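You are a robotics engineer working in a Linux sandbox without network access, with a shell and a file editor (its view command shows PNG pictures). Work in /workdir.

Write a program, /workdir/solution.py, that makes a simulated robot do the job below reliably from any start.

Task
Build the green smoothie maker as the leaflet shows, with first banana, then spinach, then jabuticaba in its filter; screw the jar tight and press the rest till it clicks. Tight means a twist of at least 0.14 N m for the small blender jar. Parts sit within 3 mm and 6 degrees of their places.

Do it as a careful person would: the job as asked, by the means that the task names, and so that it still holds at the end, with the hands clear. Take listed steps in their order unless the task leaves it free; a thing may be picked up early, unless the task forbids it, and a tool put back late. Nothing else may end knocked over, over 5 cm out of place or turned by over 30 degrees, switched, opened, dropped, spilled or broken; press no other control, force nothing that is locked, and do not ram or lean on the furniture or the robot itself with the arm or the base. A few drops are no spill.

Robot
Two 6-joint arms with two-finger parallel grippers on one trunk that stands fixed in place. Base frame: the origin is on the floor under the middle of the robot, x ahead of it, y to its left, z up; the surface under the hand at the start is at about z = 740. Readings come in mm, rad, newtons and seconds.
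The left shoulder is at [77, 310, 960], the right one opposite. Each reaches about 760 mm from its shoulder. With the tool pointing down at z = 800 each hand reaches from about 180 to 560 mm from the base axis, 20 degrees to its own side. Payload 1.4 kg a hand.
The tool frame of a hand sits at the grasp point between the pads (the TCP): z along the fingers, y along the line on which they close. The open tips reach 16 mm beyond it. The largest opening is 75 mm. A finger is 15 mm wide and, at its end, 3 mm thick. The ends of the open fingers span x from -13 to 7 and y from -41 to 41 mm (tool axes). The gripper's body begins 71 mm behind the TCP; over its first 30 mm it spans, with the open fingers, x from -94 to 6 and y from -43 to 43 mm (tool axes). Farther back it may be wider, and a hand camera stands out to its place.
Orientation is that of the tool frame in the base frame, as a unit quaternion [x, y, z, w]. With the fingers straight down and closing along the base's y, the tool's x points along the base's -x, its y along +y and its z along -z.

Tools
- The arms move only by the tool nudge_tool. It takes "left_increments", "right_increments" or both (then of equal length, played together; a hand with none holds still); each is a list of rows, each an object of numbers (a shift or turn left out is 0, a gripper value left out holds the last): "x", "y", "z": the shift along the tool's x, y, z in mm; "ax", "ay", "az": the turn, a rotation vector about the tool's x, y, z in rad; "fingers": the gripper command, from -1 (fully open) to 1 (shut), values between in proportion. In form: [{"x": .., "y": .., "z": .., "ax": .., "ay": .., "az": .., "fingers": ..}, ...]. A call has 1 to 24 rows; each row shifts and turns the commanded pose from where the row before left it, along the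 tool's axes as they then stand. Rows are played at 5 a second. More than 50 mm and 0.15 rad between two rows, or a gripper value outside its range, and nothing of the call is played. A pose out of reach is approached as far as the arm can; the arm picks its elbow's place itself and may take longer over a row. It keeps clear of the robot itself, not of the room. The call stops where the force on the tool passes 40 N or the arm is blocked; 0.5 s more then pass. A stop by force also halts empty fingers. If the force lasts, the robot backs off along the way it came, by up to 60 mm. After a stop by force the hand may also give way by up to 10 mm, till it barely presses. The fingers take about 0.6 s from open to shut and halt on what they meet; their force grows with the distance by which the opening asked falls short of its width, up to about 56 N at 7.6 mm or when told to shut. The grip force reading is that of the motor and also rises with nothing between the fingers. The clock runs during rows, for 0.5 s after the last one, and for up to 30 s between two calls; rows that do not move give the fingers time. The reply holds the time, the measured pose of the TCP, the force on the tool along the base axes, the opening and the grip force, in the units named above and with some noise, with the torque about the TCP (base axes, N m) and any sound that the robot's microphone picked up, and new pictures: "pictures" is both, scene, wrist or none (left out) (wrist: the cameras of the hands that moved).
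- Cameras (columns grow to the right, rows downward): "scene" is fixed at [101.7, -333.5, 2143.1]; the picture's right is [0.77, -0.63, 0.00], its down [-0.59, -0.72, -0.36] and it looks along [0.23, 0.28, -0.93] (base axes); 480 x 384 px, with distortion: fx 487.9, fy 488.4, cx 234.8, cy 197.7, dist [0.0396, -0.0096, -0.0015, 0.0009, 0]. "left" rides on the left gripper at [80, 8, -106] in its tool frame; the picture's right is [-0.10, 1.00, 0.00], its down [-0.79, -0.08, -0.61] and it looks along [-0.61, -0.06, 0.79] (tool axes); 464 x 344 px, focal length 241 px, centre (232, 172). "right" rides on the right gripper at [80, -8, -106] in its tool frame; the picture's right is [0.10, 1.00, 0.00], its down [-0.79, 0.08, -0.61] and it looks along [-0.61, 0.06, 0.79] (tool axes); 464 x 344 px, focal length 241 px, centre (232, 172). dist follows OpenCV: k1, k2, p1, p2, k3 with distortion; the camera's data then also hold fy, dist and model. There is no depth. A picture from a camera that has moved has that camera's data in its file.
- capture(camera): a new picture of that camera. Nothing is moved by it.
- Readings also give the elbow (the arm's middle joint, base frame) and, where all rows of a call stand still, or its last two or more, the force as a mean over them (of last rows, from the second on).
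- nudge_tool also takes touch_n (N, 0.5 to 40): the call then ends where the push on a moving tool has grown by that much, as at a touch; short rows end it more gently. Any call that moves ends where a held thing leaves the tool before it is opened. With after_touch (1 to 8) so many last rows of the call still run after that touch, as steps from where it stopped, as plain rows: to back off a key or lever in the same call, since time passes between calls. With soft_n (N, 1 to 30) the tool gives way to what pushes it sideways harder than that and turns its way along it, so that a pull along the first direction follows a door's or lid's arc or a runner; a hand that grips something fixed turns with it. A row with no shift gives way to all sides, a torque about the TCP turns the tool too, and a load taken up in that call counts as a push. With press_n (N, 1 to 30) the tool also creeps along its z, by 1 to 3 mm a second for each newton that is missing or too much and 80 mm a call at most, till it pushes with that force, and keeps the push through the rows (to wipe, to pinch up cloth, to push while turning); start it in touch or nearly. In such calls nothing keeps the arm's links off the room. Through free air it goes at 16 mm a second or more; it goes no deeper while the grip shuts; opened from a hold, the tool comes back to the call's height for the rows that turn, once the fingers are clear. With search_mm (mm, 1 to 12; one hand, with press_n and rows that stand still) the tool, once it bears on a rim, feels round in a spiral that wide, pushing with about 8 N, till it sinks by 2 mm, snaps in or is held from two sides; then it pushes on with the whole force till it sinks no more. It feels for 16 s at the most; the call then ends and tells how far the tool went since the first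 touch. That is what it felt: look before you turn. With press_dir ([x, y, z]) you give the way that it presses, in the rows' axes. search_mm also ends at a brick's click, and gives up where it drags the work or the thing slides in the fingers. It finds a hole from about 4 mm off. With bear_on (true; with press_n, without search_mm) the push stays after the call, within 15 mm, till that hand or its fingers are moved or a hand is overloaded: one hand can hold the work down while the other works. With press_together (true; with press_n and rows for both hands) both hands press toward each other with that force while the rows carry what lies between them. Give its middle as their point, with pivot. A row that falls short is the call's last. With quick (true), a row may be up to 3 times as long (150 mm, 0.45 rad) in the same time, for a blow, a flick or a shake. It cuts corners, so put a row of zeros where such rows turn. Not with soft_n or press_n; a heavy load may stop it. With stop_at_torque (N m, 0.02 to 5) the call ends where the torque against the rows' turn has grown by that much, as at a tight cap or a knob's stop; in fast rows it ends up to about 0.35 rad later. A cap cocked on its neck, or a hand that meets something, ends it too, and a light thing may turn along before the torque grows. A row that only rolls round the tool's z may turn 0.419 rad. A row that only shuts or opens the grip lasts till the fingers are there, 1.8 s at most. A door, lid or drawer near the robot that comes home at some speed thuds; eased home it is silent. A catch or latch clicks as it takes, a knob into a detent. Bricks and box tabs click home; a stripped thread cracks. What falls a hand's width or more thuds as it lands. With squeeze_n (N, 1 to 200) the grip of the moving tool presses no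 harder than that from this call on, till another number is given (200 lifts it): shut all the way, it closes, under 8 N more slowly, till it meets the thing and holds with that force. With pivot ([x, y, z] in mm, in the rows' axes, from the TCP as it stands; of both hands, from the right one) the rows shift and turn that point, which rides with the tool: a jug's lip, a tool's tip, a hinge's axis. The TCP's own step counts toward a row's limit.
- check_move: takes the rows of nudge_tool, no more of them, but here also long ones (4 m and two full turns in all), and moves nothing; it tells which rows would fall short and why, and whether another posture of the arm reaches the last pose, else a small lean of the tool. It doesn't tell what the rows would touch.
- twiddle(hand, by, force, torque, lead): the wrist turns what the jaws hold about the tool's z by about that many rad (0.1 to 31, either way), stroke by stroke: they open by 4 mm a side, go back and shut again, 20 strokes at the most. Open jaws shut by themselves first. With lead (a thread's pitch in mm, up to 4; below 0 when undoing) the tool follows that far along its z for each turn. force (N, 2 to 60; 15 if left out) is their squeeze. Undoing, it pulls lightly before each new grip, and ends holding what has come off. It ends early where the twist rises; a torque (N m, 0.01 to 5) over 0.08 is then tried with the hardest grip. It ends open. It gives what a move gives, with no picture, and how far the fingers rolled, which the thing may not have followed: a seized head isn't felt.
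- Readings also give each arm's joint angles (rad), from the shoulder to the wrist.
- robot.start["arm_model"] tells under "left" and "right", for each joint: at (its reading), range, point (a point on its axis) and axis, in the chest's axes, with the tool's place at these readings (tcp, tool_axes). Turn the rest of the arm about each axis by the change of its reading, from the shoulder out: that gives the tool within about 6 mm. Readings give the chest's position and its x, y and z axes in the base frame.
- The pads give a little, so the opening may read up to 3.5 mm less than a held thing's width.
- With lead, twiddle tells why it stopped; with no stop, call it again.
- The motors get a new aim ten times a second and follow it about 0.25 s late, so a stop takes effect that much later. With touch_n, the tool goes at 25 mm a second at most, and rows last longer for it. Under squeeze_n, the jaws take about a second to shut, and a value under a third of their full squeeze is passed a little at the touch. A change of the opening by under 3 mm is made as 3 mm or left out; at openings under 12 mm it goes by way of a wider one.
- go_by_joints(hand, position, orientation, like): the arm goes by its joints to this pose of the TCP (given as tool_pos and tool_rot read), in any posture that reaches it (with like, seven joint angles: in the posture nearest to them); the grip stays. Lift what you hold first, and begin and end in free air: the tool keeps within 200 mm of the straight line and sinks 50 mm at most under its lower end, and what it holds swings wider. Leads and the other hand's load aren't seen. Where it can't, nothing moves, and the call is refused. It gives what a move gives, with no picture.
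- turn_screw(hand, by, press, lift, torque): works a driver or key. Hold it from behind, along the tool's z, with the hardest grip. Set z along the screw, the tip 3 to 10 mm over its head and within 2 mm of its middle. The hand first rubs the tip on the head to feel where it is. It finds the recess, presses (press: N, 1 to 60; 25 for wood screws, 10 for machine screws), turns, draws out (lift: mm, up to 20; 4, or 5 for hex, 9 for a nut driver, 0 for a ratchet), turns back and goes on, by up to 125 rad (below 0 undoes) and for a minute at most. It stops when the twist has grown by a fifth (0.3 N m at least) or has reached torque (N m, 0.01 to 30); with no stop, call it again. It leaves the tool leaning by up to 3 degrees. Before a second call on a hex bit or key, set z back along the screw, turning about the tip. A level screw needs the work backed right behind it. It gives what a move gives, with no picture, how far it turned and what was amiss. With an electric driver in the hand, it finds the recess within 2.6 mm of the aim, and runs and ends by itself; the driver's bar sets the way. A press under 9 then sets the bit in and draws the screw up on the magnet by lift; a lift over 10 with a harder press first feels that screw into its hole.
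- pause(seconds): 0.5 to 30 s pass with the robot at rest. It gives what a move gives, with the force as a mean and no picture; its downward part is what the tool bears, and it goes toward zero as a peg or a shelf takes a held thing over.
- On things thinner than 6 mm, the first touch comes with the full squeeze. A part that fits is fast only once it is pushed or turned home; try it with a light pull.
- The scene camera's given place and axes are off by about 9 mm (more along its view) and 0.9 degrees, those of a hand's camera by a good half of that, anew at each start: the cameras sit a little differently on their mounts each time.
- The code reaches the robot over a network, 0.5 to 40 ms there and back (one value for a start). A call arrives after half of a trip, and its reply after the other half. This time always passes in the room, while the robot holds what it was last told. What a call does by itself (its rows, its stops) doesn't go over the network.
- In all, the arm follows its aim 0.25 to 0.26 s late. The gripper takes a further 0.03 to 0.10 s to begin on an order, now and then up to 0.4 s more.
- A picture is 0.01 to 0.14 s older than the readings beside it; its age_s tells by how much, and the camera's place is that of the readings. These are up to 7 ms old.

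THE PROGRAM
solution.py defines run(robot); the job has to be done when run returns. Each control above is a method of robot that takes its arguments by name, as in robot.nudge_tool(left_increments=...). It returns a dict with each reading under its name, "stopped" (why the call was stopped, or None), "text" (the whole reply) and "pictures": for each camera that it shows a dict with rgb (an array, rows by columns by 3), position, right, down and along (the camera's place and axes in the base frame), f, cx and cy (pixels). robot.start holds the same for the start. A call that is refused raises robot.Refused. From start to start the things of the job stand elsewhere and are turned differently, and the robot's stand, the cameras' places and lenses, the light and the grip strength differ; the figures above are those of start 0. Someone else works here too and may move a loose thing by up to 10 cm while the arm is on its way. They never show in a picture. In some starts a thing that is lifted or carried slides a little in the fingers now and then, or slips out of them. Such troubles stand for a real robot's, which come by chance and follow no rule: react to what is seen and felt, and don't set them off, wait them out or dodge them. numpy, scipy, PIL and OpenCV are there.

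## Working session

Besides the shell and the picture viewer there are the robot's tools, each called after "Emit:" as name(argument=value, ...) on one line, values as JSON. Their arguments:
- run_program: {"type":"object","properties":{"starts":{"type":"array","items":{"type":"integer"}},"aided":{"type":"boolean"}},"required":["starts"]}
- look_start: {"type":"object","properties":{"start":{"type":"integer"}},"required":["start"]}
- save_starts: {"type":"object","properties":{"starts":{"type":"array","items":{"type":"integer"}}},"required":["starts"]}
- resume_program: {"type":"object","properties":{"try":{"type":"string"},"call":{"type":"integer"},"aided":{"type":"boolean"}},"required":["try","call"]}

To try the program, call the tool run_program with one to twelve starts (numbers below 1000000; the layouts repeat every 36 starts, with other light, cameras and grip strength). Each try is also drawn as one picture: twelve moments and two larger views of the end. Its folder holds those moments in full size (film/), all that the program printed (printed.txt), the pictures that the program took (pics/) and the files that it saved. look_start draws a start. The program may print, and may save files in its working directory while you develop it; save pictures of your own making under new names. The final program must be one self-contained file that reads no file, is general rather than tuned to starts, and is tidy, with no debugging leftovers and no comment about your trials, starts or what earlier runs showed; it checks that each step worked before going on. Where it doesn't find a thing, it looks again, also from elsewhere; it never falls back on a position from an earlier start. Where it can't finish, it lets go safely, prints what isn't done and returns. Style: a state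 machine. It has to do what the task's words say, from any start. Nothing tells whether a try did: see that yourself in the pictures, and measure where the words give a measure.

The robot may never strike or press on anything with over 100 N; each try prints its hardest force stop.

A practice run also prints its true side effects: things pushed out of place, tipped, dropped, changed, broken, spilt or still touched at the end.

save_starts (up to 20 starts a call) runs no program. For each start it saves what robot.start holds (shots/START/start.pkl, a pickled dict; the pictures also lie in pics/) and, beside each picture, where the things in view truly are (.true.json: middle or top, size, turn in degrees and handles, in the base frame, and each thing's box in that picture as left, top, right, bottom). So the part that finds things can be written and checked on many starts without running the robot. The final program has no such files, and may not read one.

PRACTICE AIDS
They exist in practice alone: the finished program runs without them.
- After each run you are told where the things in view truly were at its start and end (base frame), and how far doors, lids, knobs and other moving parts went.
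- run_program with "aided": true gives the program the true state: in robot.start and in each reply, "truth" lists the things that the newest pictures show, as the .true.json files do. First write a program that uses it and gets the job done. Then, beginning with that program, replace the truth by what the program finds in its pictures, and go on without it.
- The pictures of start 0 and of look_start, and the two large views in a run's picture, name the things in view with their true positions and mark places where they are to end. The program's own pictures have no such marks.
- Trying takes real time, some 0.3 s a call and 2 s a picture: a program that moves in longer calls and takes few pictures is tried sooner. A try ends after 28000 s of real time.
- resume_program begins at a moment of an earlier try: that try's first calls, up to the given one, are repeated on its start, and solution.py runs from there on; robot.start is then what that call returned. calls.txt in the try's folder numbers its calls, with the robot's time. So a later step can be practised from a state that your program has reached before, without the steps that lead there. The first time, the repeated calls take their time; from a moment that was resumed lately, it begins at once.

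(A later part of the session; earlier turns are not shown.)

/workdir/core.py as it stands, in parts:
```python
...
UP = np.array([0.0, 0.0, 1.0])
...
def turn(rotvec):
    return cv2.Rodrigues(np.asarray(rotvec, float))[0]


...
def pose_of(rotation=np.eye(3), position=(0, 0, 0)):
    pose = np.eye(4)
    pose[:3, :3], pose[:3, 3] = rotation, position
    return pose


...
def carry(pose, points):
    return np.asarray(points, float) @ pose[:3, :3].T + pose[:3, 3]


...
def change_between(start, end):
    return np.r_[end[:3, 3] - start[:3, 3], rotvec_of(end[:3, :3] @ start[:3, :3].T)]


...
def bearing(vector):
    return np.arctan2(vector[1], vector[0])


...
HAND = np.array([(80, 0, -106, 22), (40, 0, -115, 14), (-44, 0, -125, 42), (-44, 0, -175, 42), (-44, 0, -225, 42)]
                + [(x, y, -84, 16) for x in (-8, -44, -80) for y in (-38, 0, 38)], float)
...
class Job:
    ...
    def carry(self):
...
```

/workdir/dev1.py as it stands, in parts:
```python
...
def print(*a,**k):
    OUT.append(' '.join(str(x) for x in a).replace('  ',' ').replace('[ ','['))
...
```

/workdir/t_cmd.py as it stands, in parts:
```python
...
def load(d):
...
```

Emit:
run_program(starts=[1,2,7], aided=true)

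```text
start 1: the program ran to its end; ended at 709 s after 262 calls; force stops 0; side effects: none; picture: runs/042_start1/film.png
truly, at the start (base frame, mm): green motor base middle [545.0, 54.0, 793.0], turned -78.0 degrees; jar pad middle [462.0, 385.0, 758.0], turned -91.0 degrees; impeller plate middle [353.0, 362.0, 759.0], turned -91.0 degrees; gasket middle [459.0, 250.0, 757.0], turned -91.0 degrees; filter tube middle [456.0, -384.0, 817.0], turned -93.0 degrees; banana chunk middle [341.0, -208.0, 768.0], turned -93.0 degrees; frozen spinach ball middle [336.0, -293.0, 764.0], turned -93.0 degrees; frozen jabuticaba middle [331.0, -378.0, 763.0], turned -93.0 degrees; drive clutch middle [344.0, 227.0, 756.0], turned -91.0 degrees; jar collar middle [570.0, 384.0, 769.0], turned -91.0 degrees; small blender jar middle [543.0, -263.0, 823.0], turned -93.0 degrees; black jar lid middle [567.0, 249.0, 761.0], turned -91.0 degrees; filler cap middle [551.0, -390.0, 762.0], turned -93.0 degrees; beige fruit board middle [441.0, -298.0, 746.0], turned -93.0 degrees; grey draining board middle [460.0, 315.0, 747.0], turned -91.0 degrees
truly, at the end (base frame, mm): green motor base middle [497.0, 19.0, 793.0], turned -81.0 degrees; jar pad middle [462.0, 385.0, 758.0], turned -91.0 degrees; impeller plate middle [353.0, 362.0, 759.0], turned -91.0 degrees; gasket middle [459.0, 250.0, 757.0], turned -91.0 degrees; filter tube middle [456.0, -384.0, 817.0], turned -93.0 degrees; banana chunk middle [341.0, -208.0, 768.0], turned -93.0 degrees; frozen spinach ball middle [336.0, -293.0, 764.0], turned -93.0 degrees; frozen jabuticaba middle [331.0, -378.0, 763.0], turned -93.0 degrees; drive clutch middle [344.0, 227.0, 756.0], turned -91.0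 degrees; jar collar middle [570.0, 384.0, 769.0], turned -91.0 degrees; small blender jar middle [543.0, -263.0, 823.0], turned -93.0 degrees; black jar lid middle [567.0, 249.0, 761.0], turned -91.0 degrees; filler cap middle [551.0, -390.0, 762.0], turned -93.0 degrees; beige fruit board middle [441.0, -298.0, 746.0], turned -93.0 degrees; grey draining board middle [460.0, 315.0, 747.0], turned -91.0 degrees

start 2: the program ran to its end; ended at 702 s after 257 calls; force stops 0; side effects: none; picture: runs/042_start2/film.png
truly, at the start (base frame, mm): green motor base middle [543.0, 69.0, 793.0], turned -82.0 degrees; jar pad middle [430.0, 386.0, 758.0], turned -88.0 degrees; impeller plate middle [323.0, 358.0, 759.0], turned -88.0 degrees; gasket middle [435.0, 251.0, 757.0], turned -88.0 degrees; filter tube middle [481.0, -366.0, 817.0], turned -87.0 degrees; banana chunk middle [346.0, -204.0, 768.0], turned -87.0 degrees; frozen spinach ball middle [351.0, -288.0, 764.0], turned -87.0 degrees; frozen jabuticaba middle [356.0, -373.0, 763.0], turned -87.0 degrees; drive clutch middle [320.0, 222.0, 756.0], turned -88.0 degrees; jar collar middle [538.0, 389.0, 769.0], turned -88.0 degrees; small blender jar middle [553.0, -236.0, 823.0], turned -87.0 degrees; black jar lid middle [543.0, 254.0, 761.0], turned -88.0 degrees; filler cap middle [576.0, -361.0, 762.0], turned -87.0 degrees; grey draining board middle [433.0, 316.0, 747.0], turned -88.0 degrees; beige fruit board middle [456.0, -282.0, 746.0], turned -87.0 degrees
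truly, at the end (base frame, mm): green motor base middle [543.0, 69.0, 793.0], turned -82.0 degrees; jar pad middle [430.0, 386.0, 758.0], turned -88.0 degrees; impeller plate middle [323.0, 358.0, 759.0], turned -88.0 degrees; gasket middle [435.0, 251.0, 757.0], turned -88.0 degrees; filter tube middle [481.0, -366.0, 817.0], turned -87.0 degrees; banana chunk middle [346.0, -204.0, 768.0], turned -87.0 degrees; frozen spinach ball middle [351.0, -288.0, 764.0], turned -87.0 degrees; frozen jabuticaba middle [356.0, -373.0, 763.0], turned -87.0 degrees; drive clutch middle [320.0, 222.0, 756.0], turned -88.0 degrees; jar collar middle [538.0, 389.0, 769.0], turned -88.0 degrees; small blender jar middle [553.0, -236.0, 823.0], turned -87.0 degrees; black jar lid middle [543.0, 254.0, 761.0], turned -88.0 degrees; filler cap middle [576.0, -361.0, 762.0], turned -87.0 degrees; grey draining board middle [433.0, 316.0, 747.0], turned -88.0 degrees; beige fruit board middle [456.0, -282.0, 746.0], turned -87.0 degrees

start 7: the program ran to its end; ended at 687 s after 256 calls; force stops 0; side effects: none; picture: runs/042_start7/film.png
truly, at the start (base frame, mm): green motor base middle [572.0, 63.0, 793.0], turned -95.0 degrees; jar pad middle [435.0, 384.0, 758.0], turned -89.0 degrees; impeller plate middle [327.0, 356.0, 759.0], turned -89.0 degrees; gasket middle [438.0, 249.0, 757.0], turned -89.0 degrees; filter tube middle [485.0, -386.0, 817.0], turned -89.0 degrees; banana chunk middle [358.0, -218.0, 768.0], turned -89.0 degrees; frozen spinach ball middle [359.0, -303.0, 764.0], turned -89.0 degrees; frozen jabuticaba middle [360.0, -388.0, 763.0], turned -89.0 degrees; drive clutch middle [324.0, 221.0, 756.0], turned -89.0 degrees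; jar collar middle [543.0, 387.0, 769.0], turned -89.0 degrees; small blender jar middle [563.0, -260.0, 823.0], turned -89.0 degrees; black jar lid middle [546.0, 252.0, 761.0], turned -89.0 degrees; filler cap middle [580.0, -385.0, 762.0], turned -89.0 degrees; grey draining board middle [437.0, 314.0, 747.0], turned -89.0 degrees; beige fruit board middle [464.0, -302.0, 746.0], turned -89.0 degrees
truly, at the end (base frame, mm): green motor base middle [572.0, 63.0, 793.0], turned -95.0 degrees; jar pad middle [435.0, 384.0, 758.0], turned -89.0 degrees; impeller plate middle [327.0, 356.0, 759.0], turned -89.0 degrees; gasket middle [438.0, 249.0, 757.0], turned -89.0 degrees; filter tube middle [485.0, -386.0, 817.0], turned -89.0 degrees; banana chunk middle [358.0, -218.0, 768.0], turned -89.0 degrees; frozen spinach ball middle [359.0, -303.0, 764.0], turned -89.0 degrees; frozen jabuticaba middle [360.0, -388.0, 763.0], turned -89.0 degrees; drive clutch middle [324.0, 221.0, 756.0], turned -89.0 degrees; jar collar middle [543.0, 387.0, 769.0], turned -89.0 degrees; small blender jar middle [563.0, -260.0, 823.0], turned -89.0 degrees; black jar lid middle [546.0, 252.0, 761.0], turned -89.0 degrees; filler cap middle [580.0, -385.0, 762.0], turned -89.0 degrees; grey draining board middle [437.0, 314.0, 747.0], turned -89.0 degrees; beige fruit board middle [464.0, -302.0, 746.0], turned -89.0 degrees
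```

```bash
cd /workdir; cat > t_trim.py <<'E'
import pickle,numpy as np,sys,glob
np.set_printoptions(precision=2,suppress=True,linewidth=200)
R=[dict(r,run=d[-1]) for d in sorted(glob.glob('runs/%s_*'%sys.argv[1])) for r in pickle.load(open(d+'/fric.pkl','rb'))]
for v in dict.fromkeys(r['var'] for r in R):
    E=np.array([r['E'] for r in R if r['var']==v]); print(v,len(E))
    for k in range(E.shape[1]): print('  ',k,'mean',E[:,k].mean(0),'sd',E[:,k].std(0),'max',np.abs(E[:,k]).max(0))
    D=E[:,-1]-E[:,-2]; print('   slide change',D.mean(0),D.std(0))
for run in dict.fromkeys(r['run'] for r in R):
  for s in ('left','right'):
    S=[r for r in R if r['run']==run and r['side']==s]; E=np.array([r['E'] for r in S]); print(run,s,'trim3 rms',np.sqrt((E[:,2:4]**2).mean((0,1))),'slide',E[:,-1].mean(0),E[:,-1].std(0),'dq',np.mean([r['dq'] for r in S],0)*1e3,'eq',np.mean([r['eq'] for r in S],0)*1e3)
E
python3 t_trim.py 042
```

```text
(2, 0.6, 8) 36
   0 mean [-0.32 -0.41 -0.95] sd [1.43 1.18 3.34] max [3.85 2.72 9.46]
   1 mean [ 0.05 -0.25 -1.23] sd [1.12 1.28 2.67] max [3.35 2.67 9.08]
   2 mean [-0.04 -0.23  0.41] sd [0.79 0.95 3.07] max [2.54 2.3  6.47]
   3 mean [ 0.13 -0.22  0.41] sd [0.71 0.73 2.81] max [1.83 1.68 5.39]
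   4 mean [ 0.02  0.17 -0.27] sd [0.9  0.44 2.46] max [1.69 1.05 6.51]
   slide change [-0.11  0.39 -0.68] [1.38 1.   4.7 ]
(2.4, 0.4, 14) 36
   0 mean [0.13 0.31 0.07] sd [0.93 1.14 3.14] max [2.2  2.58 6.5 ]
   1 mean [0.02 0.18 0.05] sd [0.72 1.21 2.46] max [1.56 2.77 6.81]
   2 mean [ 0.04  0.26 -0.2 ] sd [0.77 0.82 3.09] max [2.08 2.17 6.14]
   3 mean [-0.23 -0.01  0.05] sd [0.87 0.7  3.04] max [3.23 1.55 7.39]
   4 mean [ 0.02 -0.11  0.51] sd [0.67 0.52 2.53] max [1.53 1.3  5.38]
   slide change [ 0.25 -0.1   0.46] [1.31 1.   5.13]
(1.6, 0.6, 5) 36
   0 mean [ 0.03  0.04 -0.35] sd [1.05 1.05 3.18] max [2.76 2.73 9.5 ]
   1 mean [ 0.15 -0.04 -0.88] sd [0.84 1.14 1.94] max [2.04 2.47 6.16]
   2 mean [-0.09 -0.14 -0.07] sd [0.61 0.67 2.8 ] max [1.7  1.61 6.65]
   3 mean [ 0.08 -0.01  0.4 ] sd [0.61 0.73 2.35] max [1.4  1.77 5.61]
   4 mean [-0.32 -0.01  0.2 ] sd [0.79 0.52 2.66] max [1.92 1.34 6.61]
   slide change [-0.4  -0.01 -0.19] [1.17 1.06 4.41]
1 left trim3 rms [0.65 0.65 3.16] slide [-0.12 -0.04 -0.43] [0.81 0.49 2.24] dq [  0.   -20.84 109.36 -88.54   0.     0.  ] eq [-0.12  2.06 -3.31  2.87  0.44  0.56]
1 right trim3 rms [0.41 0.57 2.59] slide [ 0.23 -0.11  0.42] [0.71 0.67 2.1 ] dq [  0.   -26.51 121.44 -94.94   0.     0.  ] eq [ 0.01  0.84 -2.83  1.33  0.89  0.06]
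2 left trim3 rms [0.53 0.84 2.11] slide [-0.18 -0.    2.02] [0.56 0.37 1.91] dq [  0.   -18.38  98.43 -80.05   0.     0.  ] eq [-0.17 -1.34 -5.15  5.61 -0.33  0.11]
2 right trim3 rms [0.66 0.71 3.04] slide [-0.08  0.04 -0.42] [0.89 0.45 2.91] dq [  0.   -23.37 107.01 -83.65  -0.    -0.  ] eq [ 0.33 -0.8   3.6  -2.63  0.67  0.22]
7 left trim3 rms [1.1  0.89 3.38] slide [-0.45  0.1  -0.74] [0.94 0.47 2.4 ] dq [  0.   -20.49  98.68 -78.2    0.     0.  ] eq [ 0.23 -0.23  1.49  1.14  1.    0.44]
7 right trim3 rms [0.89 1.02 2.87] slide [0.04 0.11 0.04] [0.71 0.52 2.71] dq [ -0.   -20.94 102.53 -81.59  -0.    -0.  ] eq [-0.11  1.   -2.97  2.15  0.44  0.06]
```

```bash
cd /workdir && cat >> t_trim.py <<'E'
for r in R[:14]+R[80:92]: print(r['var'],r['side'][0],'z',r['E'][:,2],'x',r['E'][:,0],'y',r['E'][:,1])
E=np.array([r['E'] for r in R])
for a in range(3): print([round(np.corrcoef(E[:,k,a],E[:,k+1,a])[0,1],2) for k in range(4)],[round(np.polyfit(E[:,k,a],E[:,k+1,a],1)[0],2) for k in range(4)])
E
python3 t_trim.py 042 | tail -29
```

```text
(2, 0.6, 8) l z [ 1.08 -1.42 -2.52  3.28  0.39] x [ 2.59  0.57  0.28  1.1  -1.36] y [ 0.56  1.79  1.   -0.26  0.39]
(2.4, 0.4, 14) l z [ 6.29 -6.81  5.59 -1.31  0.45] x [ 0.45 -0.3   0.18 -0.75  0.58] y [ 0.13  0.99  0.    1.44 -0.28]
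(1.6, 0.6, 5) l z [-0.65  2.75 -6.65  5.25 -2.17] x [-1.33  0.65 -1.7   1.27 -0.8 ] y [ 0.   -0.32  0.37 -0.79  0.37]
(2, 0.6, 8) l z [-1.25 -0.55 -0.45 -4.55  3.8 ] x [ 0.05  0.75 -0.66 -0.29 -0.97] y [-1.65 -0.92 -0.77 -0.21 -0.16]
(2.4, 0.4, 14) l z [ 0.52  1.62  2.52 -5.08  2.93] x [-0.8  -1.27  0.86 -1.22  0.8 ] y [1.03 0.61 0.68 0.12 0.2 ]
(1.6, 0.6, 5) l z [-1.93 -2.73  2.97 -0.83  1.13] x [-0.19 -1.44  0.53 -0.46  0.59] y [-0.08 -0.7  -0.69 -0.58  0.58]
(2, 0.6, 8) l z [ 2.23  0.13  1.93 -0.77 -1.81] x [-0.91 -0.16  0.44 -0.49  1.03] y [-1.01 -2.67 -0.48  0.58  0.07]
(2.4, 0.4, 14) l z [-3.85  1.75 -3.15  3.35 -1.5 ] x [-1.22  0.81 -0.26  0.1   0.79] y [ 0.61  1.12  0.37 -0.81  0.24]
(1.6, 0.6, 5) l z [-0.46 -0.06  0.64  1.44 -2.44] x [-1.16  0.56 -0.46 -0.02 -0.83] y [ 0.01  0.66  0.57 -0.21  0.45]
(2, 0.6, 8) l z [ 2.27 -1.63  0.07  4.27 -3.31] x [ 1.36  0.29 -0.74  0.48  0.86] y [-0.52 -0.15 -0.22 -0.62 -0.04]
(2.4, 0.4, 14) l z [-1.77  3.53 -3.07  0.03  1.58] x [-1.44  0.03 -0.53 -0.17 -0.47] y [ 1.29 -0.08 -0.52  0.26  0.71]
(1.6, 0.6, 5) l z [ 4.09  0.19  3.59  0.29 -4.95] x [ 0.48 -0.13  1.11  0.89 -1.41] y [-1.17 -0.01 -0.29 -0.52 -0.28]
(2, 0.6, 8) l z [-3.64 -3.44  5.66 -2.34  0.16] x [-2.59 -0.38  0.38 -0.06  0.79] y [1.37 1.13 1.12 0.06 0.22]
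(2.4, 0.4, 14) l z [-4.37  2.43  2.33 -5.07  1.96] x [ 1.05 -0.08 -0.22  0.01 -0.61] y [-0.27 -1.09  0.79  0.31 -0.08]
(1.6, 0.6, 5) l z [ 2.51 -1.99 -0.39  3.01 -2.6 ] x [ 0.9  -0.12  0.75  0.66 -1.92] y [ 1.75  2.3   0.38  0.11 -0.64]
(2, 0.6, 8) l z [-0.04  0.26 -0.24  2.16 -2.53] x [-1.29  0.72 -0.37  0.28  0.7 ] y [-1.77  0.93  0.9   0.39  0.19]
(2.4, 0.4, 14) l z [ 6.36  6.46 -6.14  4.06 -0.86] x [ 1.69  1.11 -1.56  0.52 -0.69] y [-2.2  -2.24 -1.55  0.01 -0.23]
(1.6, 0.6, 5) l z [ 1.11 -1.59  4.71 -3.79  0.28] x [ 1.47  2.04 -0.41 -0.15 -1.74] y [ 1.51  2.36  0.01 -1.02  0.61]
(2, 0.6, 8) l z [ 4.84  2.04 -0.96  0.64 -0.85] x [-1.19  0.23 -0.03  0.23 -0.7 ] y [-0.69  0.42 -0.9   0.79 -0.19]
(2.4, 0.4, 14) l z [-0.18 -2.18  6.02 -5.68  1.89] x [-0.1  -1.47  2.08 -2.03  1.1 ] y [ 0.86  0.62  0.39 -0.93 -0.76]
(1.6, 0.6, 5) l z [-7.55 -1.15  2.45  2.35 -5.51] x [ 1.27 -0.38 -0.56  0.04 -0.97] y [ 1.25 -0.78 -0.52  0.7   0.11]
(2, 0.6, 8) l z [ 2.51  0.61 -5.99  5.11 -0.89] x [ 0.91  1.56 -1.91  0.93 -0.74] y [-2.54 -1.52 -2.26 -1.21  0.59]
(2.4, 0.4, 14) l z [-6.5   0.2   0.5   1.6  -1.61] x [-2.2   0.98 -0.87  1.38 -0.22] y [ 1.81  1.78  0.14 -0.27 -0.  ]
(1.6, 0.6, 5) l z [-2.04  1.76  0.96  1.66 -1.89] x [ 2.27  1.78 -0.91  1.32 -0.71] y [-0.12 -0.26 -1.13  0.45  0.71]
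(2, 0.6, 8) r z [-5.19 -0.89  2.21 -1.09 -3.88] x [ 0.65  1.63 -0.29 -0.55  0.56] y [-2.72 -2.56 -1.99  0.97 -0.03]
(2.4, 0.4, 14) r z [ 0.62  0.12 -0.98 -0.68  0.52] x [ 0.99  0.86  0.15 -0.8   0.19] y [ 0.88  1.43  2.17 -0.3  -0.97]
[np.float64(-0.11), np.float64(-0.53), np.float64(-0.57), np.float64(-0.42)] [np.float64(-0.08), np.float64(-0.43), np.float64(-0.59), np.float64(-0.45)]
[np.float64(0.69), np.float64(0.57), np.float64(0.03), np.float64(-0.41)] [np.float64(0.73), np.float64(0.4), np.float64(0.03), np.float64(-0.29)]
[np.float64(-0.05), np.float64(-0.58), np.float64(-0.55), np.float64(-0.61)] [np.float64(-0.03), np.float64(-0.71), np.float64(-0.51), np.float64(-0.57)]
```

```bash
cd /workdir && cat > t_cmd3.py <<'E'
import pickle,numpy as np,sys
from core import *
np.set_printoptions(precision=1,suppress=True,linewidth=200)
def show(d,a,b):
    G=pickle.load(open(d+'/goes.pkl','rb'))
    for g in G:
        if a<=g['call']<=b:
            R=turn(-bearing(g['goal'][:3,3]-(77,310 if g['side']=='left' else -310,0))*UP)
            print(g['call'],g['state'][:4],g['step'][:4],'want',(g['qg']-g['q0'])*1e3,'got',(g['m1']-g['m0'])*1e3,'lag0',g['lag0']*1e3,'| want',R@(g['goal']-g['p0'])[:3,3],'got',R@(g['p1']-g['p0'])[:3,3],'el %.2f'%g['q0'][2])
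show('runs/040_start7',280,300); show('runs/040_start7',176,188); show('runs/040_start7',85,102)
E
python3 t_cmd3.py
```

```text
280 CARR gask want [  257.2   514.5 -1345.6   818.3   -30.9    -4.7] got [  264.   518. -1362.   827.   -24.    -5.] lag0 [ 1.  -5.5 -4.5  4.5 -3.5  3.1] | want [197.9 -93.3 115.1] got [199.  -94.6 117.3] el 2.25
285 CARR gask want [ -7.3 -12.4 104.3 -92.2 -10.7  -0.1] got [ -7.  -8. 103. -89.  -7.  -5.] lag0 [-2.3  2.1  4.5 -4.5 -3.5 -3.2] | want [ -1.6   2.2 -20.5] got [ -2.4   0.4 -21.9] el 0.89
288 INSE gask want [ -4.3  -8.2  26.9 -28.6  -1.1   4.7] got [ -2. -13.  27. -23.  -5.   6.] lag0 [-4.9 -5.5  4.5 -4.5 -3.5  1.4] | want [ 0.6  2.  -2.3] got [-0.4  0.3 -0.2] el 0.99
291 INSE gask want [-1.7  1.8  6.2 -9.8  5.2  0. ] got [ -2.  -8.  15. -14.   0.   2.] lag0 [-4.9 -0.7  4.4 -4.5  0.4  2.2] | want [ 0.6  1.8 -2.3] got [-0.3  0.3 -0.6] el 1.02
294 INSE gask want [ -1.3  10.6 -12.6   8.1   4.9  -3.4] got [-2. -2.  7. -8. -2. -2.] lag0 [-4.6  5.5 -4.3 -0.3  3.5  0.4] | want [ 0.5  1.7 -2.1] got [ 0.2  0.8 -0.5] el 1.03
297 INSE gask want [  0.2  11.3 -15.5  13.2   7.9  -1.7] got [  0.  19. -33.  24.  10.  -1.] lag0 [-4.2  5.5 -4.5  4.5  3.5 -3.5] | want [ 0.   1.2 -1.9] got [ 1.1  2.1 -0.9] el 1.04
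298 INSE gask want [  1.2  -9.9  35.  -29.4  -1.2   0.8] got [  2.   4.  19. -24.   6.  -2.] lag0 [-3.1 -2.2  4.5 -4.5  1.4 -3.5] | want [-1.1 -0.9 -4. ] got [ 0.9  0.9 -6.4] el 1.01
179 CARR coll want [  -3.9  -37.5  152.9 -113.5   -3.4    0.1] got [  -7.  -45.  180. -130.   -2.   -5.] lag0 [-1.3 -5.5  4.5 -4.5 -3.5 -2.3] | want [ -4.4   1.6 -20.9] got [ -5.8   1.8 -24. ] el 0.73
182 INSE coll want [ 0.5  3.3 -1.1 -3.1 -2.2  6.1] got [ 0.  3. -5.  1. -1.  7.] lag0 [-4.9  2.  -4.5  4.5 -3.5  3. ] | want [ 0.7 -0.9 -1.2] got [ 0.6 -1.5 -0.1] el 0.91
185 INSE coll want [ -1.3   2.3  40.9 -44.3  -0.8  -0.1] got [ -2.  -7.  45. -42.   5.   0.] lag0 [-2.5  5.5 -0.6 -4.5 -3.5  2.6] | want [  0.4   0.6 -11.2] got [-0.7  2.  -7.8] el 0.91
86 INSE clut want [ -2.7  -2.5 -23.7  30.8  -2.7  -0.5] got [-5.  5.  0. -4. -5. -2.] lag0 [ 0. -7.  4. 10. -2.  1.] | want [-0.8  1.1  6.8] got [ 0.   1.3 -2.3] el 0.99
89 INSE clut want [  1.2  -6.4 -27.6  34.5   1.4   1.2] got [  3.  -9. -36.  40.   3.   0.] lag0 [-4.4 -5.5 -4.5  4.5 -1.2  0.4] | want [-0.3 -0.5  9.9] got [ 0.7  0.6 13.5] el 0.99
92 INSE clut want [ 1.3  0.5 11.7 -8.6 -1.6  1.8] got [ 2.  0.  7. -5. -5.  3.] lag0 [ 1.5 -2.9  3.9 -1.   1.9  3.5] | want [-1.  -1.  -3.4] got [-0.3 -1.2 -2.2] el 0.95
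95 INSE clut want [-0.3 -1.   5.  -3.3  4.6 -1.4] got [ 2.  0.  5.  0.  4. -8.] lag0 [ 4.9 -0.3  4.5 -4.5 -0.1  2.3] | want [-0.4  1.  -0.8] got [-1.9  0.1 -1.3] el 0.96
98 INSE clut want [-2.6  2.1 -4.2 -2.3 -0.4  5.8] got [ -5.   4. -19.  -3.   1.   3.] lag0 [ 1.6 -5.3  4.5 -4.5  3.5  3.2] | want [1.4 1.1 0.4] got [5.6 1.2 4.4] el 0.97
99 INSE clut want [ -0.1   4.1  52.4 -41.3   0.    3.2] got [ -2.  -2.  42. -30.  -1.   4.] lag0 [-4.9  1.2  4.5 -3.8  0.7  3.5] | want [ -4.2  -0.1 -16.1] got [ -3.2  -0.1 -10.1] el 0.95
```

```bash
cd /workdir && cat > t_body.py <<'E'
import pickle,glob,numpy as np
from core import *
np.set_printoptions(precision=0,suppress=True,linewidth=200)
ok=[]
for d in sorted(glob.glob('runs/040_*')):
    C=pickle.load(open(d+'/calls.pkl','rb')); n=0
    for c in C:
        o=c[3]
        if c[1]!='nudge_tool': continue
        k=[x for x in o if 'out of reach' in x]; side='left' if 'left_increments' in c[2] else 'right'
        P=pose_of(Rotation.from_quat(o[side+'_tool_rot']).as_matrix(),o[side+'_tool_pos']); cam=carry(P,HAND[0,:3]); sh=np.array([77,310 if side=='left' else -310,960])
        if k and 'body' in o[k[0]]:
            n+=1
            if n<3: print(d[-6:],c[0],side,'cam',cam,cam-sh,np.linalg.norm(cam-sh).round(),'wrist',carry(P,(-44,0,-200))-sh)
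        elif not n: ok.append((cam[0],np.linalg.norm(cam-sh),*cam[1:]))
ok=np.array(sorted(set(map(tuple,np.round(ok))))); print(ok[:25])
E
python3 t_body.py; sed -n 262,330p runs/040_start3/log.txt | cut -c1-250
```

```text
start0 186 left cam [153. 304. 971.] [76. -6. 11.] 77.0 wrist [138.  16. 152.]
start0 188 left cam [153. 304. 971.] [76. -6. 11.] 77.0 wrist [138.  16. 152.]
start3 553 right cam [ 144. -288.  988.] [67. 22. 28.] 75.0 wrist [124.  29. 172.]
start3 555 right cam [ 143. -288.  986.] [66. 22. 26.] 74.0 wrist [124.  29. 170.]
start4 169 left cam [145. 294. 984.] [ 68. -16.  24.] 74.0 wrist [136. -13. 164.]
start4 171 left cam [145. 293. 984.] [ 68. -17.  24.] 74.0 wrist [136. -14. 164.]
start6 183 left cam [149. 319. 929.] [ 72.   9. -31.] 79.0 wrist [125.  26. 115.]
start6 188 left cam [158. 318. 954.] [81.  8. -6.] 82.0 wrist [140.  26. 137.]
start7 223 left cam [155. 315. 956.] [78.  5. -4.] 79.0 wrist [139.  11. 140.]
[[ 148.  100.  248.  926.]
 [ 155.   97. -253.  956.]
 [ 155.   97. -252.  956.]
 [ 156.   85. -286.  939.]
 [ 156.   86. -286.  940.]
 [ 158.   84. -318.  942.]
 [ 159.  100.  264.  926.]
 [ 159.  103.  255.  929.]
 [ 159.  103.  256.  929.]
 [ 160.   83. -318.  960.]
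 [ 160.   87. -319.  935.]
 [ 160.   90.  299.  928.]
 [ 160.  117.  235.  923.]
 [ 160.  118.  235.  923.]
 [ 164.   90.  309.  935.]
 [ 165.   91. -293.  944.]
 [ 166.  106. -253.  946.]
 [ 166.  106. -253.  947.]
 [ 167.   96.  295.  930.]
 [ 169.   96. -292.  940.]
 [ 170.  108. -257.  950.]
 [ 170.  119.  242.  931.]
 [ 175.  115.  263.  923.]
 [ 178.  130.  237.  924.]
 [ 179.  105.  309.  934.]]
  #295 t420 r {'squeeze_n': 200} f [4.1 2. 0.3] w 3.5 gf 52.8 |  tw0.04
  stroke 60 pitch 56 screwed 55 handle -121 False before: jar -126.0 tilt 0 35.0 coll -124.0 6.0
 look130 #303 r: jar 0.45(3)
  #308 t447 r {'squeeze_n': 200} f [0.9 0.8 0.4] w 3.5 gf 53.0 |  tw0.08
  stroke 60 pitch 56 screwed 111 handle -177 False before: jar 173.0 tilt 0 34.0 coll -124.0 6.0
 look131 #316 r: jar 0.50(3)
  #320 t472 r {'squeeze_n': 200} f [-0.6 -0.4 -0.1] w 3.7 gf 53.3 |  tw0.07
  stroke 60 pitch 56 screwed 167 handle 127 False before: jar 112.0 tilt 0 33.0 coll -124.0 6.0
 look132 #328 r: jar 0.50
  #333 t500 r {'squeeze_n': 200} f [1.6 -0.3 0.2] w 2.9 gf 53.0 |  tw0.10
  stroke 60 pitch 56 screwed 222 handle 72 False before: jar 52.0 tilt 0 32.0 coll -124.0 6.0
 look133 #341 r: jar 0.49
  #346 t527 r {'squeeze_n': 200} f [-0.5 -0.7 0.3] w 3.7 gf 53.2 |  tw0.04
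  stroke 60 pitch 56 screwed 278 handle 16 False before: jar -10.0 tilt 0 32.0 coll -124.0 6.0
== TIGHTEN jar #351 t540 try0
 look134 #356 l: base 0.70 coll 0.75
 look135 #359 l: base 0.76 coll 0.93
 look136 #364 l: base 0.75 coll 0.91
  #366 t567 l f [-0.7 1.4 0. ] w 75.0 gf 0.0 | stopped in row 15 (left hand): the arm was blocked (hand on something outside); the commanded pose is now the measured one
tighten: the left arm fell short: stopped in row 15 (left hand): the arm was blocked (hand on something outside); the commanded pose is now the measured one
== RECOVER jar #366 t567 try0
 look137 #371 l: base 0.72 coll 0.87
== SCREW jar #371 t577 try1
 look138 #372 l: base 0.72 coll 0.87
 look139 #373 l:
 look140 #374 r:
  handle 16 -> -2 true -9.0 base -81.0
 look141 #376 r: jar 0.45
  #380 t588 r {'squeeze_n': 200} f [-2.8 -2.3 0.8] w 3.3 gf 53.4 |  tw0.09
  stroke 7 pitch 56 screwed 279 handle -4 False before: jar -18.0 tilt 0 31.0 coll -124.0 6.0
== TIGHTEN jar #385 t599 try1
 look142 #389 l: base 0.73 coll 0.74
 look143 #392 l: base 0.74 coll 0.93
 look144 #397 l: base 0.69 coll 0.92
 look145 #401 r: jar 0.46
  #406 t632 r {'squeeze_n': 200} f [-0.1 0.9 -0.3] w 3.3 gf 52.6 |  tw0.09 tw0.10 tw0.09 tw0.13 tw0.18 tw0.11 tw0.13 tw0.17 tw0.20 tw0.25 tw0.21 tw0.22 tw0.46 tw0.95
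  stroke 60 pitch 56 screwed 334 handle -58 True before: jar -69.0 tilt 0 31.0 coll -124.0 6.0
== FACE jar #427 t676 try1
 look146 #432 l:
 look147 #433 r: base 0.70 coll 0.82 base 0.56(6) coll 0.73
  handle -58 -> -68 true -69.0 base -81.0
 look148 #436 r: jar 0.44(3)
  #439 t698 r {'squeeze_n': 200} f [-1. -1.7 0.1] w 3.3 gf 52.9 | 
!! TRUTH moved base [532.  17.6 832. ] -> [527.  19.1 832. ] tilt 0 yaw -88.0
  #441 t703 r f [0.9 -2.4 8.5] w 3.3 gf 53.3 | heard: pop tw0.39
  stroke 14 pitch 56 screwed 340 handle -75 False before: jar -79.0 tilt 0 30.0 coll -134.0 6.0
 look149 #447 l:
 look150 #448 r: base 0.37/0.56(4) coll 0.83 base 0.72(4) coll 0.71
  handle -75 -> -80 true -79.0 base -88.0
 look151 #451 r: jar 0.38(3)
  #456 t729 r {'squeeze_n': 200} f [1.1 0.8 -0.3] w 4.4 gf 53.3 |  tw0.27
  stroke 10 pitch 56 screwed 345 handle -85 False before: jar -87.0 tilt 0 30.0 coll -143.0 6.0
 look152 #464 l:
 look153 #465 r: base 0.67 coll 0.78 base 0.66(2) coll 0.74
  handle -85 -> -88 true -87.0 base -88.0
== ADVANCE jar #465 t744 try1
== LOCATE filter #465 t744 try0
 look154 #468 l: base 0.69 coll 0.81
 look155 #471 r: filt 0.60(2) cap 0.36
== GRASP filter #471 t755 try0
  grip swing 0.00 pitch 40 aside 0
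  filter est [449.8 -366.9 747.8] tilt 0.2 | err [-2.2 5.1 0.3] true tilt 0 yaw -95
 look156 #474 r: filt 0.60
 look157 #476 r: filt 0.61
 look158 #481 r: filt 0.46
  #484 t775 r {'squeeze_n': 30} f [-1.3 0.9 0.2] w 40.7 gf 31.8 | 
 look159 #487 r: filt 0.42
  in hand [89.4  0.1 115.2] axis [-37.3 -0. -43.5]
  filter est [446.6 -364.9 779.2] tilt 1.2 | err [-2.4 6.1 -0.3] true tilt 1 yaw -95
```

```bash
cd /workdir && for s in 1 2 5; do echo "### $s"; awk '/== INSERT jar/,/== LOCATE filter/' runs/040_start$s/log.txt | grep "heard\|stroke\|^==\|tw\|handle\|TRUTH\|screw" | sed -e "s/{'squeeze_n': 200} f \[[^]]*\]//" -e 's/before: //' -e 's/pitch 56 //' -e 's/tw0//g' | cut -c1-170 | awk '{ if ($1=="stroke") print "     " $0; else printf "\n%s", $0 }' | grep -v '^$' | tr -s ' '; done | head -120; grep -h "heard" runs/040_start[125]/log.txt | grep -v snap | cut -c1-120
```

```text
### 1
== INSERT jar #277 t405 try0
== RELEASE jar #289 t416 try0
== CHECK jar #293 t423 try0
== SCREW jar #295 t423 try0
 handle None -> -66 true -64.0 base -81.0
 #304 t436 r w 3.0 gf 58.1 | tw-0.01 stroke 60 screwed 55 handle -121 False jar -123.0 tilt 0 35.0 coll -125.0 6.0
 #317 t463 r w 3.0 gf 57.6 | .05 stroke 60 screwed 111 handle -177 False jar 178.0 tilt 0 34.0 coll -125.0 6.0
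 #330 t490 r w 3.5 gf 58.0 | tw-0.02 stroke 60 screwed 166 handle 128 False jar 117.0 tilt 0 33.0 coll -125.0 6.0
 #343 t518 r w 2.3 gf 58.0 | heard: pop
screw: the fingers missed the jar's rim
== RECOVER jar #343 t518 try0
== SCREW jar #347 t522 try1
 handle 128 -> 116 true 114.0 base -81.0
 #358 t536 r w 3.5 gf 58.1 | .04 stroke 42 screwed 203 handle 79 False jar 72.0 tilt 0 32.0 coll -128.0 6.0
 #370 t560 r w 3.7 gf 58.5 | .01 stroke 42 screwed 241 handle 41 False jar 28.0 tilt 0 33.0 coll -131.0 8.0
 #380 t581 r w 3.9 gf 58.1 | .16 stroke 42 screwed 278 handle 4 False jar -15.0 tilt 0 33.0 coll -132.0 8.0
== TIGHTEN jar #385 t593 try1
 #406 t628 r w 3.9 gf 57.8 | .13 .13 .17 .18 .19 .09 .04 .18 .14 .17 .04 .07 .12 .11 stroke 60 screwed 333 handle -51 False jar -77.0 tilt 1 31.0 coll -142.0 7.0
 #431 t676 r w 3.9 gf 58.0 | .13 tw-0.05 .21 .29 .23 .29 .17 .28 .06 .12 .47 .51 stroke 60 screwed 379 handle -97 True jar -127.0 tilt 0 30.0 coll 174.0 6.0
== FACE jar #450 t715 try1
 handle -97 -> -130 true -127.0 base -81.0
 #463 t740 r w 4.1 gf 57.9 | .02 stroke 54 screwed 429 handle -180 False jar 175.0 tilt 0 32.0 coll 116.0 8.0
 #476 t768 r w 3.0 gf 57.7 | .07 stroke 54 screwed 479 handle 130 False jar 116.0 tilt 0 32.0 coll 56.0 8.0
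 #489 t794 r w 3.2 gf 57.4 | .07 stroke 54 screwed 528 handle 81 False jar 61.0 tilt 0 32.0 coll 2.0 8.0
 #502 t821 r w 4.1 gf 57.5 | tw-0.01 stroke 54 screwed 578 handle 31 False jar 6.0 tilt 0 32.0 coll -53.0 8.0
 #514 t846 r w 3.9 gf 58.2 | .05 stroke 54 screwed 627 handle -18 False jar -50.0 tilt 0 32.0 coll -109.0 8.0
 #527 t874 r w 4.6 gf 57.8 | .01 stroke 54 screwed 678 handle -69 False jar -104.0 tilt 0 32.0 coll -163.0 8.0
 handle -69 -> -106 true -104.0 base -81.0
 #544 t909 r w 3.9 gf 58.0 | tw-0.06 stroke 59 screwed 732 handle -160 False jar -166.0 tilt 0 32.0 coll 135.0 8.0
 #557 t936 r w 4.1 gf 58.5 | tw-0.01 stroke 59 screwed 786 handle 146 False jar 135.0 tilt 0 32.0 coll 75.0 8.0
 #570 t963 r w 4.4 gf 57.8 | .01 stroke 59 screwed 841 handle 91 False jar 76.0 tilt 0 32.0 coll 16.0 8.0
 #580 t985 r w 3.9 gf 58.0 | tw-0.01 stroke 59 screwed 895 handle 37 False jar 14.0 tilt 0 32.0 coll -46.0 8.0
 #590 t1007 r w 3.9 gf 58.1 | .01 stroke 59 screwed 949 handle -17 False jar -46.0 tilt 0 32.0 coll -106.0 8.0
 #601 t1031 r w 3.5 gf 58.2 | tw-0.01 stroke 59 screwed 1003 handle -71 False jar -107.0 tilt 0 32.0 coll -167.0 8.0
 handle -71 -> -110 true -107.0 base -81.0
== ADVANCE jar #610 t1050 try1
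== LOCATE filter #610 t1050 try0
### 2
== INSERT jar #264 t385 try0
== RELEASE jar #276 t397 try0
== CHECK jar #280 t404 try0
== SCREW jar #282 t404 try0
 handle None -> 134 true -58.0 base -82.0
 #293 t420 r w 3.0 gf 50.7 | heard: pop .03 stroke 60 screwed 55 handle 79 False jar -121.0 tilt 0 34.0 coll -124.0 6.0
 #306 t448 r w 2.9 gf 51.2 | .05 stroke 60 screwed 110 handle 24 False jar -180.0 tilt 0 34.0 coll -124.0 6.0
 #319 t476 r w 2.9 gf 50.8 | tw-0.04 stroke 60 screwed 165 handle -31 False jar 122.0 tilt 0 33.0 coll -124.0 6.0
 #332 t504 r w 3.4 gf 50.8 | .02 stroke 60 screwed 221 handle -87 False jar 61.0 tilt 0 34.0 coll -127.0 8.0
 #344 t529 r w 3.2 gf 50.9 | .25 stroke 60 screwed 276 handle -142 False jar -1.0 tilt 0 33.0 coll -130.0 8.0
 #356 t556 r w 4.2 gf 50.3 | tw-0.10 stroke 60 screwed 332 handle 162 False jar -61.0 tilt 0 32.0 coll -145.0 8.0
 #369 t585 r w 4.4 gf 50.8 | .03 stroke 60 screwed 387 handle 107 False jar -120.0 tilt 0 32.0 coll 159.0 8.0
 #382 t613 r w 2.7 gf 51.3 | .01 stroke 60 screwed 443 handle 51 False jar -179.0 tilt 0 32.0 coll 100.0 8.0
== TIGHTEN jar #387 t627 try0
 #409 t665 r w 4.2 gf 51.2 | .24 .50 stroke 60 screwed 445 handle 49 True jar -166.0 tilt 0 30.0 coll 108.0 6.0
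== FACE jar #418 t686 try0
 handle 49 -> -168 true -166.0 base -81.0
 #431 t710 r w 3.4 gf 51.3 | .07 stroke 57 screwed 497 handle 140 False jar 134.0 tilt 0 32.0 coll 52.0 8.0
 #442 t734 r w 3.2 gf 50.7 | .07 stroke 57 screwed 550 handle 87 False jar 74.0 tilt 0 32.0 coll -7.0 8.0
 #455 t763 r w 3.6 gf 51.3 | tw-0.04 stroke 57 screwed 603 handle 34 False jar 17.0 tilt 0 32.0 coll -65.0 8.0
 #465 t785 r w 4.0 gf 50.4 | .00 stroke 57 screwed 655 handle -19 False jar -43.0 tilt 0 32.0 coll -123.0 8.0
 #476 t809 r w 2.9 gf 51.4 | .04 stroke 57 screwed 708 handle -71 False jar -104.0 tilt 0 32.0 coll 176.0 8.0
 handle -71 -> -104 true -104.0 base -81.0
 #493 t845 r w 3.4 gf 51.2 | .04 stroke 59 screwed 763 handle -159 False jar -165.0 tilt 0 32.0 coll 115.0 8.0
 #506 t872 r w 4.2 gf 50.5 | .04 stroke 59 screwed 817 handle 147 False jar 135.0 tilt 0 32.0 coll 55.0 8.0
 #519 t900 r w 3.8 gf 51.3 | .05 stroke 59 screwed 871 handle 93 False jar 75.0 tilt 0 32.0 coll -5.0 8.0
 #530 t924 r w 3.8 gf 51.4 | tw-0.04 stroke 59 screwed 926 handle 38 False jar 13.0 tilt 0 32.0 coll -67.0 8.0
 #543 t952 r w 3.6 gf 50.7 | tw-0.02 stroke 59 screwed 981 handle -17 False jar -48.0 tilt 0 32.0 coll -128.0 8.0
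 #556 t980 r w 4.0 gf 50.6 | tw-0.05 stroke 59 screwed 1035 handle -71 False jar -107.0 tilt 0 32.0 coll 173.0 8.0
 handle -71 -> -108 true -107.0 base -81.0
== ADVANCE jar #565 t999 try0
== LOCATE filter #565 t999 try0
### 5
== INSERT jar #296 t418 try0
== RELEASE jar #313 t441 try0
== CHECK jar #317 t448 try0
== SCREW jar #319 t448 try0
 handle None -> -70 true -69.0 base -123.0
 #330 t463 r w 3.4 gf 56.8 | heard: pop .03 stroke 60 screwed 55 handle -125 False jar -132.0 tilt 0 34.0 coll -122.0 6.0
 #343 t490 r w 3.5 gf 57.0 | tw-0.03 stroke 60 screwed 112 handle 178 False jar 163.0 tilt 0 35.0 coll -124.0 8.0
 #354 t513 r w 4.1 gf 57.2 | .06 stroke 60 screwed 167 handle 123 False jar 99.0 tilt 0 34.0 coll -127.0 8.0
 #367 t539 r w 3.2 gf 56.9 | .04 stroke 60 screwed 223 handle 67 False jar 34.0 tilt 0 33.0 coll -131.0 8.0
 #377 t561 r w 4.1 gf 56.9 | .01 stroke 60 screwed 278 handle 12 False jar -29.0 tilt 0 33.0 coll -134.0 8.0
== TIGHTEN jar #382 t574 try0
 #404 t610 r w 3.6 gf 57.0 | .03 .12 .14 .11 .19 .17 .10 .10 .18 .14 .13 .10 .18 .21 stroke 60 screwed 334 handle -44 False jar -94.0 tilt 1 31.0 coll -149.0 7.0
 #429 t657 r w 4.1 gf 56.9 | .33 .60 stroke 60 screwed 337 handle -47 True jar -102.0 tilt 0 30.0 coll -153.0 6.0
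== FACE jar #438 t677 try0
 handle -47 -> -102 true -102.0 base -123.0
 #452 t701 r w 2.8 gf 56.6 | .13 stroke 24 screwed 356 handle -121 False jar -130.0 tilt 0 32.0 coll 179.0 8.0
 handle -121 -> -132 true -130.0 base -123.0
 #468 t730 r w 3.8 gf 57.5 | .06 stroke 53 screwed 404 handle 179 False jar 172.0 tilt 0 32.0 coll 121.0 8.0
 #481 t756 r w 3.7 gf 57.3 | .09 stroke 53 screwed 453 handle 131 False jar 114.0 tilt 0 32.0 coll 63.0 8.0
 #492 t779 r w 4.3 gf 57.0 | .03 stroke 53 screwed 502 handle 82 False jar 57.0 tilt 0 32.0 coll 7.0 8.0
 #503 t802 r w 3.8 gf 57.3 | .03 stroke 53 screwed 550 handle 33 False jar -1.0 tilt 0 32.0 coll -52.0 8.0
 #515 t826 r w 4.1 gf 56.6 | .02 stroke 53 screwed 600 handle -16 False jar -60.0 tilt 0 32.0 coll -111.0 8.0
 #525 t847 r w 4.1 gf 56.6 | .01 stroke 53 screwed 648 handle -65 False jar -117.0 tilt 0 32.0 coll -167.0 8.0
 #536 t869 r w 4.2 gf 57.2 | tw-0.03 stroke 53 screwed 697 handle -113 False jar -173.0 tilt 0 32.0 coll 136.0 8.0
 handle -113 -> -172 true -173.0 base -123.0
== ADVANCE jar #545 t886 try0
== LOCATE filter #545 t886 try0
  #107 t179 l f [1.5 -0.3 -0.7] w 37.5 gf 0.1 | heard: pop
  #343 t518 r {'squeeze_n': 200} f [2.5 -0.2 2.5] w 2.3 gf 58.0 | heard: pop
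  #840 t1366 r f [1.7 0.9 0.9] w 41.6 gf 0.0 | heard: thud
  #293 t420 r {'squeeze_n': 200} f [0.2 0. 0. ] w 3.0 gf 50.7 | heard: pop tw0.03
  #654 t1137 r f [2. 0.7 0.2] w 41.8 gf 0.2 | heard: thud
  #330 t463 r {'squeeze_n': 200} f [1.2 -0.2 0. ] w 3.4 gf 56.8 | heard: pop tw0.03
  #659 t1054 r f [0.5 0.1 -0.2] w 41.8 gf 0.0 | heard: thud
```

```bash
cd /workdir && cat > t_pop.py <<'E'
import pickle,glob,numpy as np,sys
from core import *
np.set_printoptions(precision=1,suppress=True,linewidth=200)
def P(o,side): return pose_of(Rotation.from_quat(o[side+'_tool_rot']).as_matrix(),o[side+'_tool_pos'])
for d in sorted(glob.glob('runs/%s_*'%sys.argv[1])):
    C=[c for c in pickle.load(open(d+'/calls.pkl','rb')) if c[1]=='nudge_tool' and 'right_increments' in c[2]]; n=0; popped=False
    G=pickle.load(open(d+'/goes.pkl','rb'))
    for a,b in zip(C,C[1:]):
        if b[2].get('squeeze_n')==200:
            g=[g for g in G if g['call1']<=b[0] and g['side']=='right'][-1]
            ch=change_between(P(a[3],'right'),P(b[3],'right')); R=turn(-bearing(P(a[3],'right')[:3,2])*UP)
            print(d[-6:],b[0],g['state'][:4],'moved',R@ch[:3],'rot',np.degrees(R@ch[3:]),'w',b[3]['right_grip_width'],'miss before',R@(g['p1']-g['goal'])[:3,3],'dt %.1f'%(b[3]['t']-a[3]['t']),b[3].get('heard',''))
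            popped|='pop' in b[3].get('heard','')
            n+=popped
            if n>2: break
E
python3 t_pop.py 040; grep -h "final clutch\|final collar" runs/040_start[12357]/log.txt; grep -n "clut" runs/040_start1/log.txt | sed -n '14,24p'; grep -n -A3 "heard: pop" runs/040_start1/log.txt | head -8
```

```text
start1 266 GRAS moved [ 0.2 -0.1  0.1] rot [-0.2  0.   0.1] w 4.8 miss before [-0.9  0.  -0.4] dt 1.6 
start1 304 SCRE moved [-1.  -1.   0.3] rot [-0.1  0.1 -0.2] w 3.0 miss before [ 0.2 -0.1 -0.8] dt 1.3 
start1 317 SCRE moved [ 1.  -2.9 -1.6] rot [-0.5 -0.3 -0.6] w 3.0 miss before [ 0.1 -0.7  3.8] dt 1.3 
start1 330 SCRE moved [-0.6 -4.4  0.2] rot [-0.7  0.1 -0.8] w 3.5 miss before [-0.4  0.9 -0.2] dt 1.3 
start1 343 SCRE moved [-1.1 -4.3 -0.5] rot [-0.2 -0.2 -0.5] w 2.3 miss before [ 0.7 -0.1  0.7] dt 1.3 pop
start1 358 SCRE moved [-0.2 -0.8 -0.3] rot [-0.2 -0.   0. ] w 3.5 miss before [ 1.  -0.8 -2.5] dt 1.3 
start1 370 SCRE moved [ 0.7 -3.   1.9] rot [-0.7 -0.4 -0.3] w 3.7 miss before [ 0.3  0.3 -0.6] dt 1.4 
start2 254 GRAS moved [-0.1  1.7 -0.2] rot [ 0.3 -0.   0.4] w 4.9 miss before [ 0.2  0.7 -0.5] dt 1.7 
start2 293 SCRE moved [-0.4 -1.8  0. ] rot [-0.3  0.1 -0.4] w 3.0 miss before [ 0.1 -0.4  0.6] dt 1.3 pop
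start2 306 SCRE moved [ 0.4 -2.  -0.6] rot [-0.3 -0.1 -0.4] w 2.9 miss before [0.6 0.2 1.7] dt 1.4 
start2 319 SCRE moved [-0.3 -0.4 -0.1] rot [ 0.   0.1 -0.1] w 2.9 miss before [-1.1 -0.8  3.6] dt 1.3 
start3 256 GRAS moved [ 0.5 -0.1  0.4] rot [ 0.2 -0.1  0.1] w 4.6 miss before [-0.3  0.3 -0.8] dt 1.6 
start3 295 SCRE moved [-0.8 -2.8 -0.8] rot [-0.5  0.1 -0.5] w 3.5 miss before [-1.2  1.  -1.7] dt 1.4 
start3 308 SCRE moved [-0.5 -1.9 -0.1] rot [-0.5  0.1 -0. ] w 3.5 miss before [ 0.8 -1.   1. ] dt 1.3 
start3 320 SCRE moved [-1.2 -3.3 -0.3] rot [-0.7  0.4 -0.8] w 3.7 miss before [-0.4 -0.2 -1.3] dt 1.4 
start3 333 SCRE moved [ 0.2 -3.4  0.1] rot [-0.6 -0.1 -0.8] w 2.9 miss before [ 0.3 -0.5  1.5] dt 1.4 
start3 346 SCRE moved [-1.3 -3.9  0. ] rot [-0.4  0.2 -0.7] w 3.7 miss before [ 0.4 -0.2 -0.5] dt 1.3 
start3 380 SCRE moved [-1.6 -3.5  0. ] rot [-0.4  0.6 -0.8] w 3.3 miss before [-0.4 -0.5 -0.8] dt 1.4 
start3 406 TIGH moved [-1.1 -3.2 -0.6] rot [-0.8  0.4 -0.6] w 3.3 miss before [ 0.1 -0.7  1.1] dt 1.3 
start3 439 FACE moved [ 0.3 -3.   0.1] rot [-0.6  0.2 -0. ] w 3.3 miss before [-0.3  0.7  0.4] dt 1.3 
start3 456 FACE moved [ 0.1 -1.1 -0.2] rot [-0.2 -0.1 -0.2] w 4.4 miss before [ 0.  -0.5 -2.1] dt 1.3 
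start5 286 GRAS moved [ 0.   0.4 -1.1] rot [ 0.  -0.1  0. ] w 4.6 miss before [-0.2 -0.2  1.1] dt 1.4 
start5 330 SCRE moved [-0.2 -0.3  0.1] rot [-0.1 -0.  -0.1] w 3.4 miss before [-0.7  0.5 -1.9] dt 1.3 pop
start5 343 SCRE moved [-0.5 -2.1  1.6] rot [-0.3 -0.4  0.2] w 3.5 miss before [ 0.8 -0.6  1.2] dt 1.3 
start5 354 SCRE moved [ 0.4 -2.1 -0.6] rot [-0.3 -0.5 -0.3] w 4.1 miss before [ 0.4  0.  -1.5] dt 1.4 
 final clutch [0. 0.4 1.5] tilt 0 yaw -123.0 @ 1017
 final collar [-1.  0.4 6. ] tilt 0 yaw -168.0 @ 1017
 final clutch [0. -0.6 0.5] tilt 0 yaw -97.0 @ 422
 final collar [0. -0.6 6. ] tilt 0 yaw 173.0 @ 846
 final clutch [0. -1.1 1.5] tilt 0 yaw -93.0 @ 569
 final collar [1. -1.1 6. ] tilt 0 yaw -143.0 @ 569
 final clutch [0.6 -0.8 0.5] tilt 0 yaw -94.0 @ 851
 final collar [-0.4 -0.8 6. ] tilt 0 yaw 135.0 @ 851
 final clutch [-1.  1.3 1.5] tilt 0 yaw -99.0 @ 330
 final collar [0. 0.3 6. ] tilt 0 yaw -119.0 @ 330
41: look17 #51 r: base 0.77 clut 0.90(2)
42: look18 #52 l: base 0.70 clut 0.67
43:  clutch est [-2.2 -0.4 36.1] tilt 0.8 | err [0.7 0.4 -0.4] true tilt 1 yaw -102
44:== INSERT clutch #53 t112 try0
45: look19 #54 r: base 0.78 -clut 0.00
46: look20 #55 l: base 0.67 clut 0.66
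47:  clutch est [-0.8 -2.6 16.2] tilt 0.5 | err [1.1 0.2 -0.3] true tilt 0 yaw -103
48: look21 #57 r: base 0.76 -clut 0.00
49: look22 #58 l: base 0.67(2) clut 0.67
50:  clutch est [0. -2.2 17.8] tilt 0.1 | err [1. -0.4 -0.7] true tilt 0 yaw -102
51: look23 #60 r: base 0.77 clut 0.84
96:  #107 t179 l f [1.5 -0.3 -0.7] w 37.5 gf 0.1 | heard: pop
97-== CHECK pad #107 t179 try0
98- look46 #108 r: base 0.30/0.68(4) pad 0.84
99- look47 #109 l: base 0.65(3) pad 0.69
--
270:  #343 t518 r {'squeeze_n': 200} f [2.5 -0.2 2.5] w 2.3 gf 58.0 | heard: pop
271-screw: the fingers missed the jar's rim
272-== RECOVER jar #343 t518 try0
```

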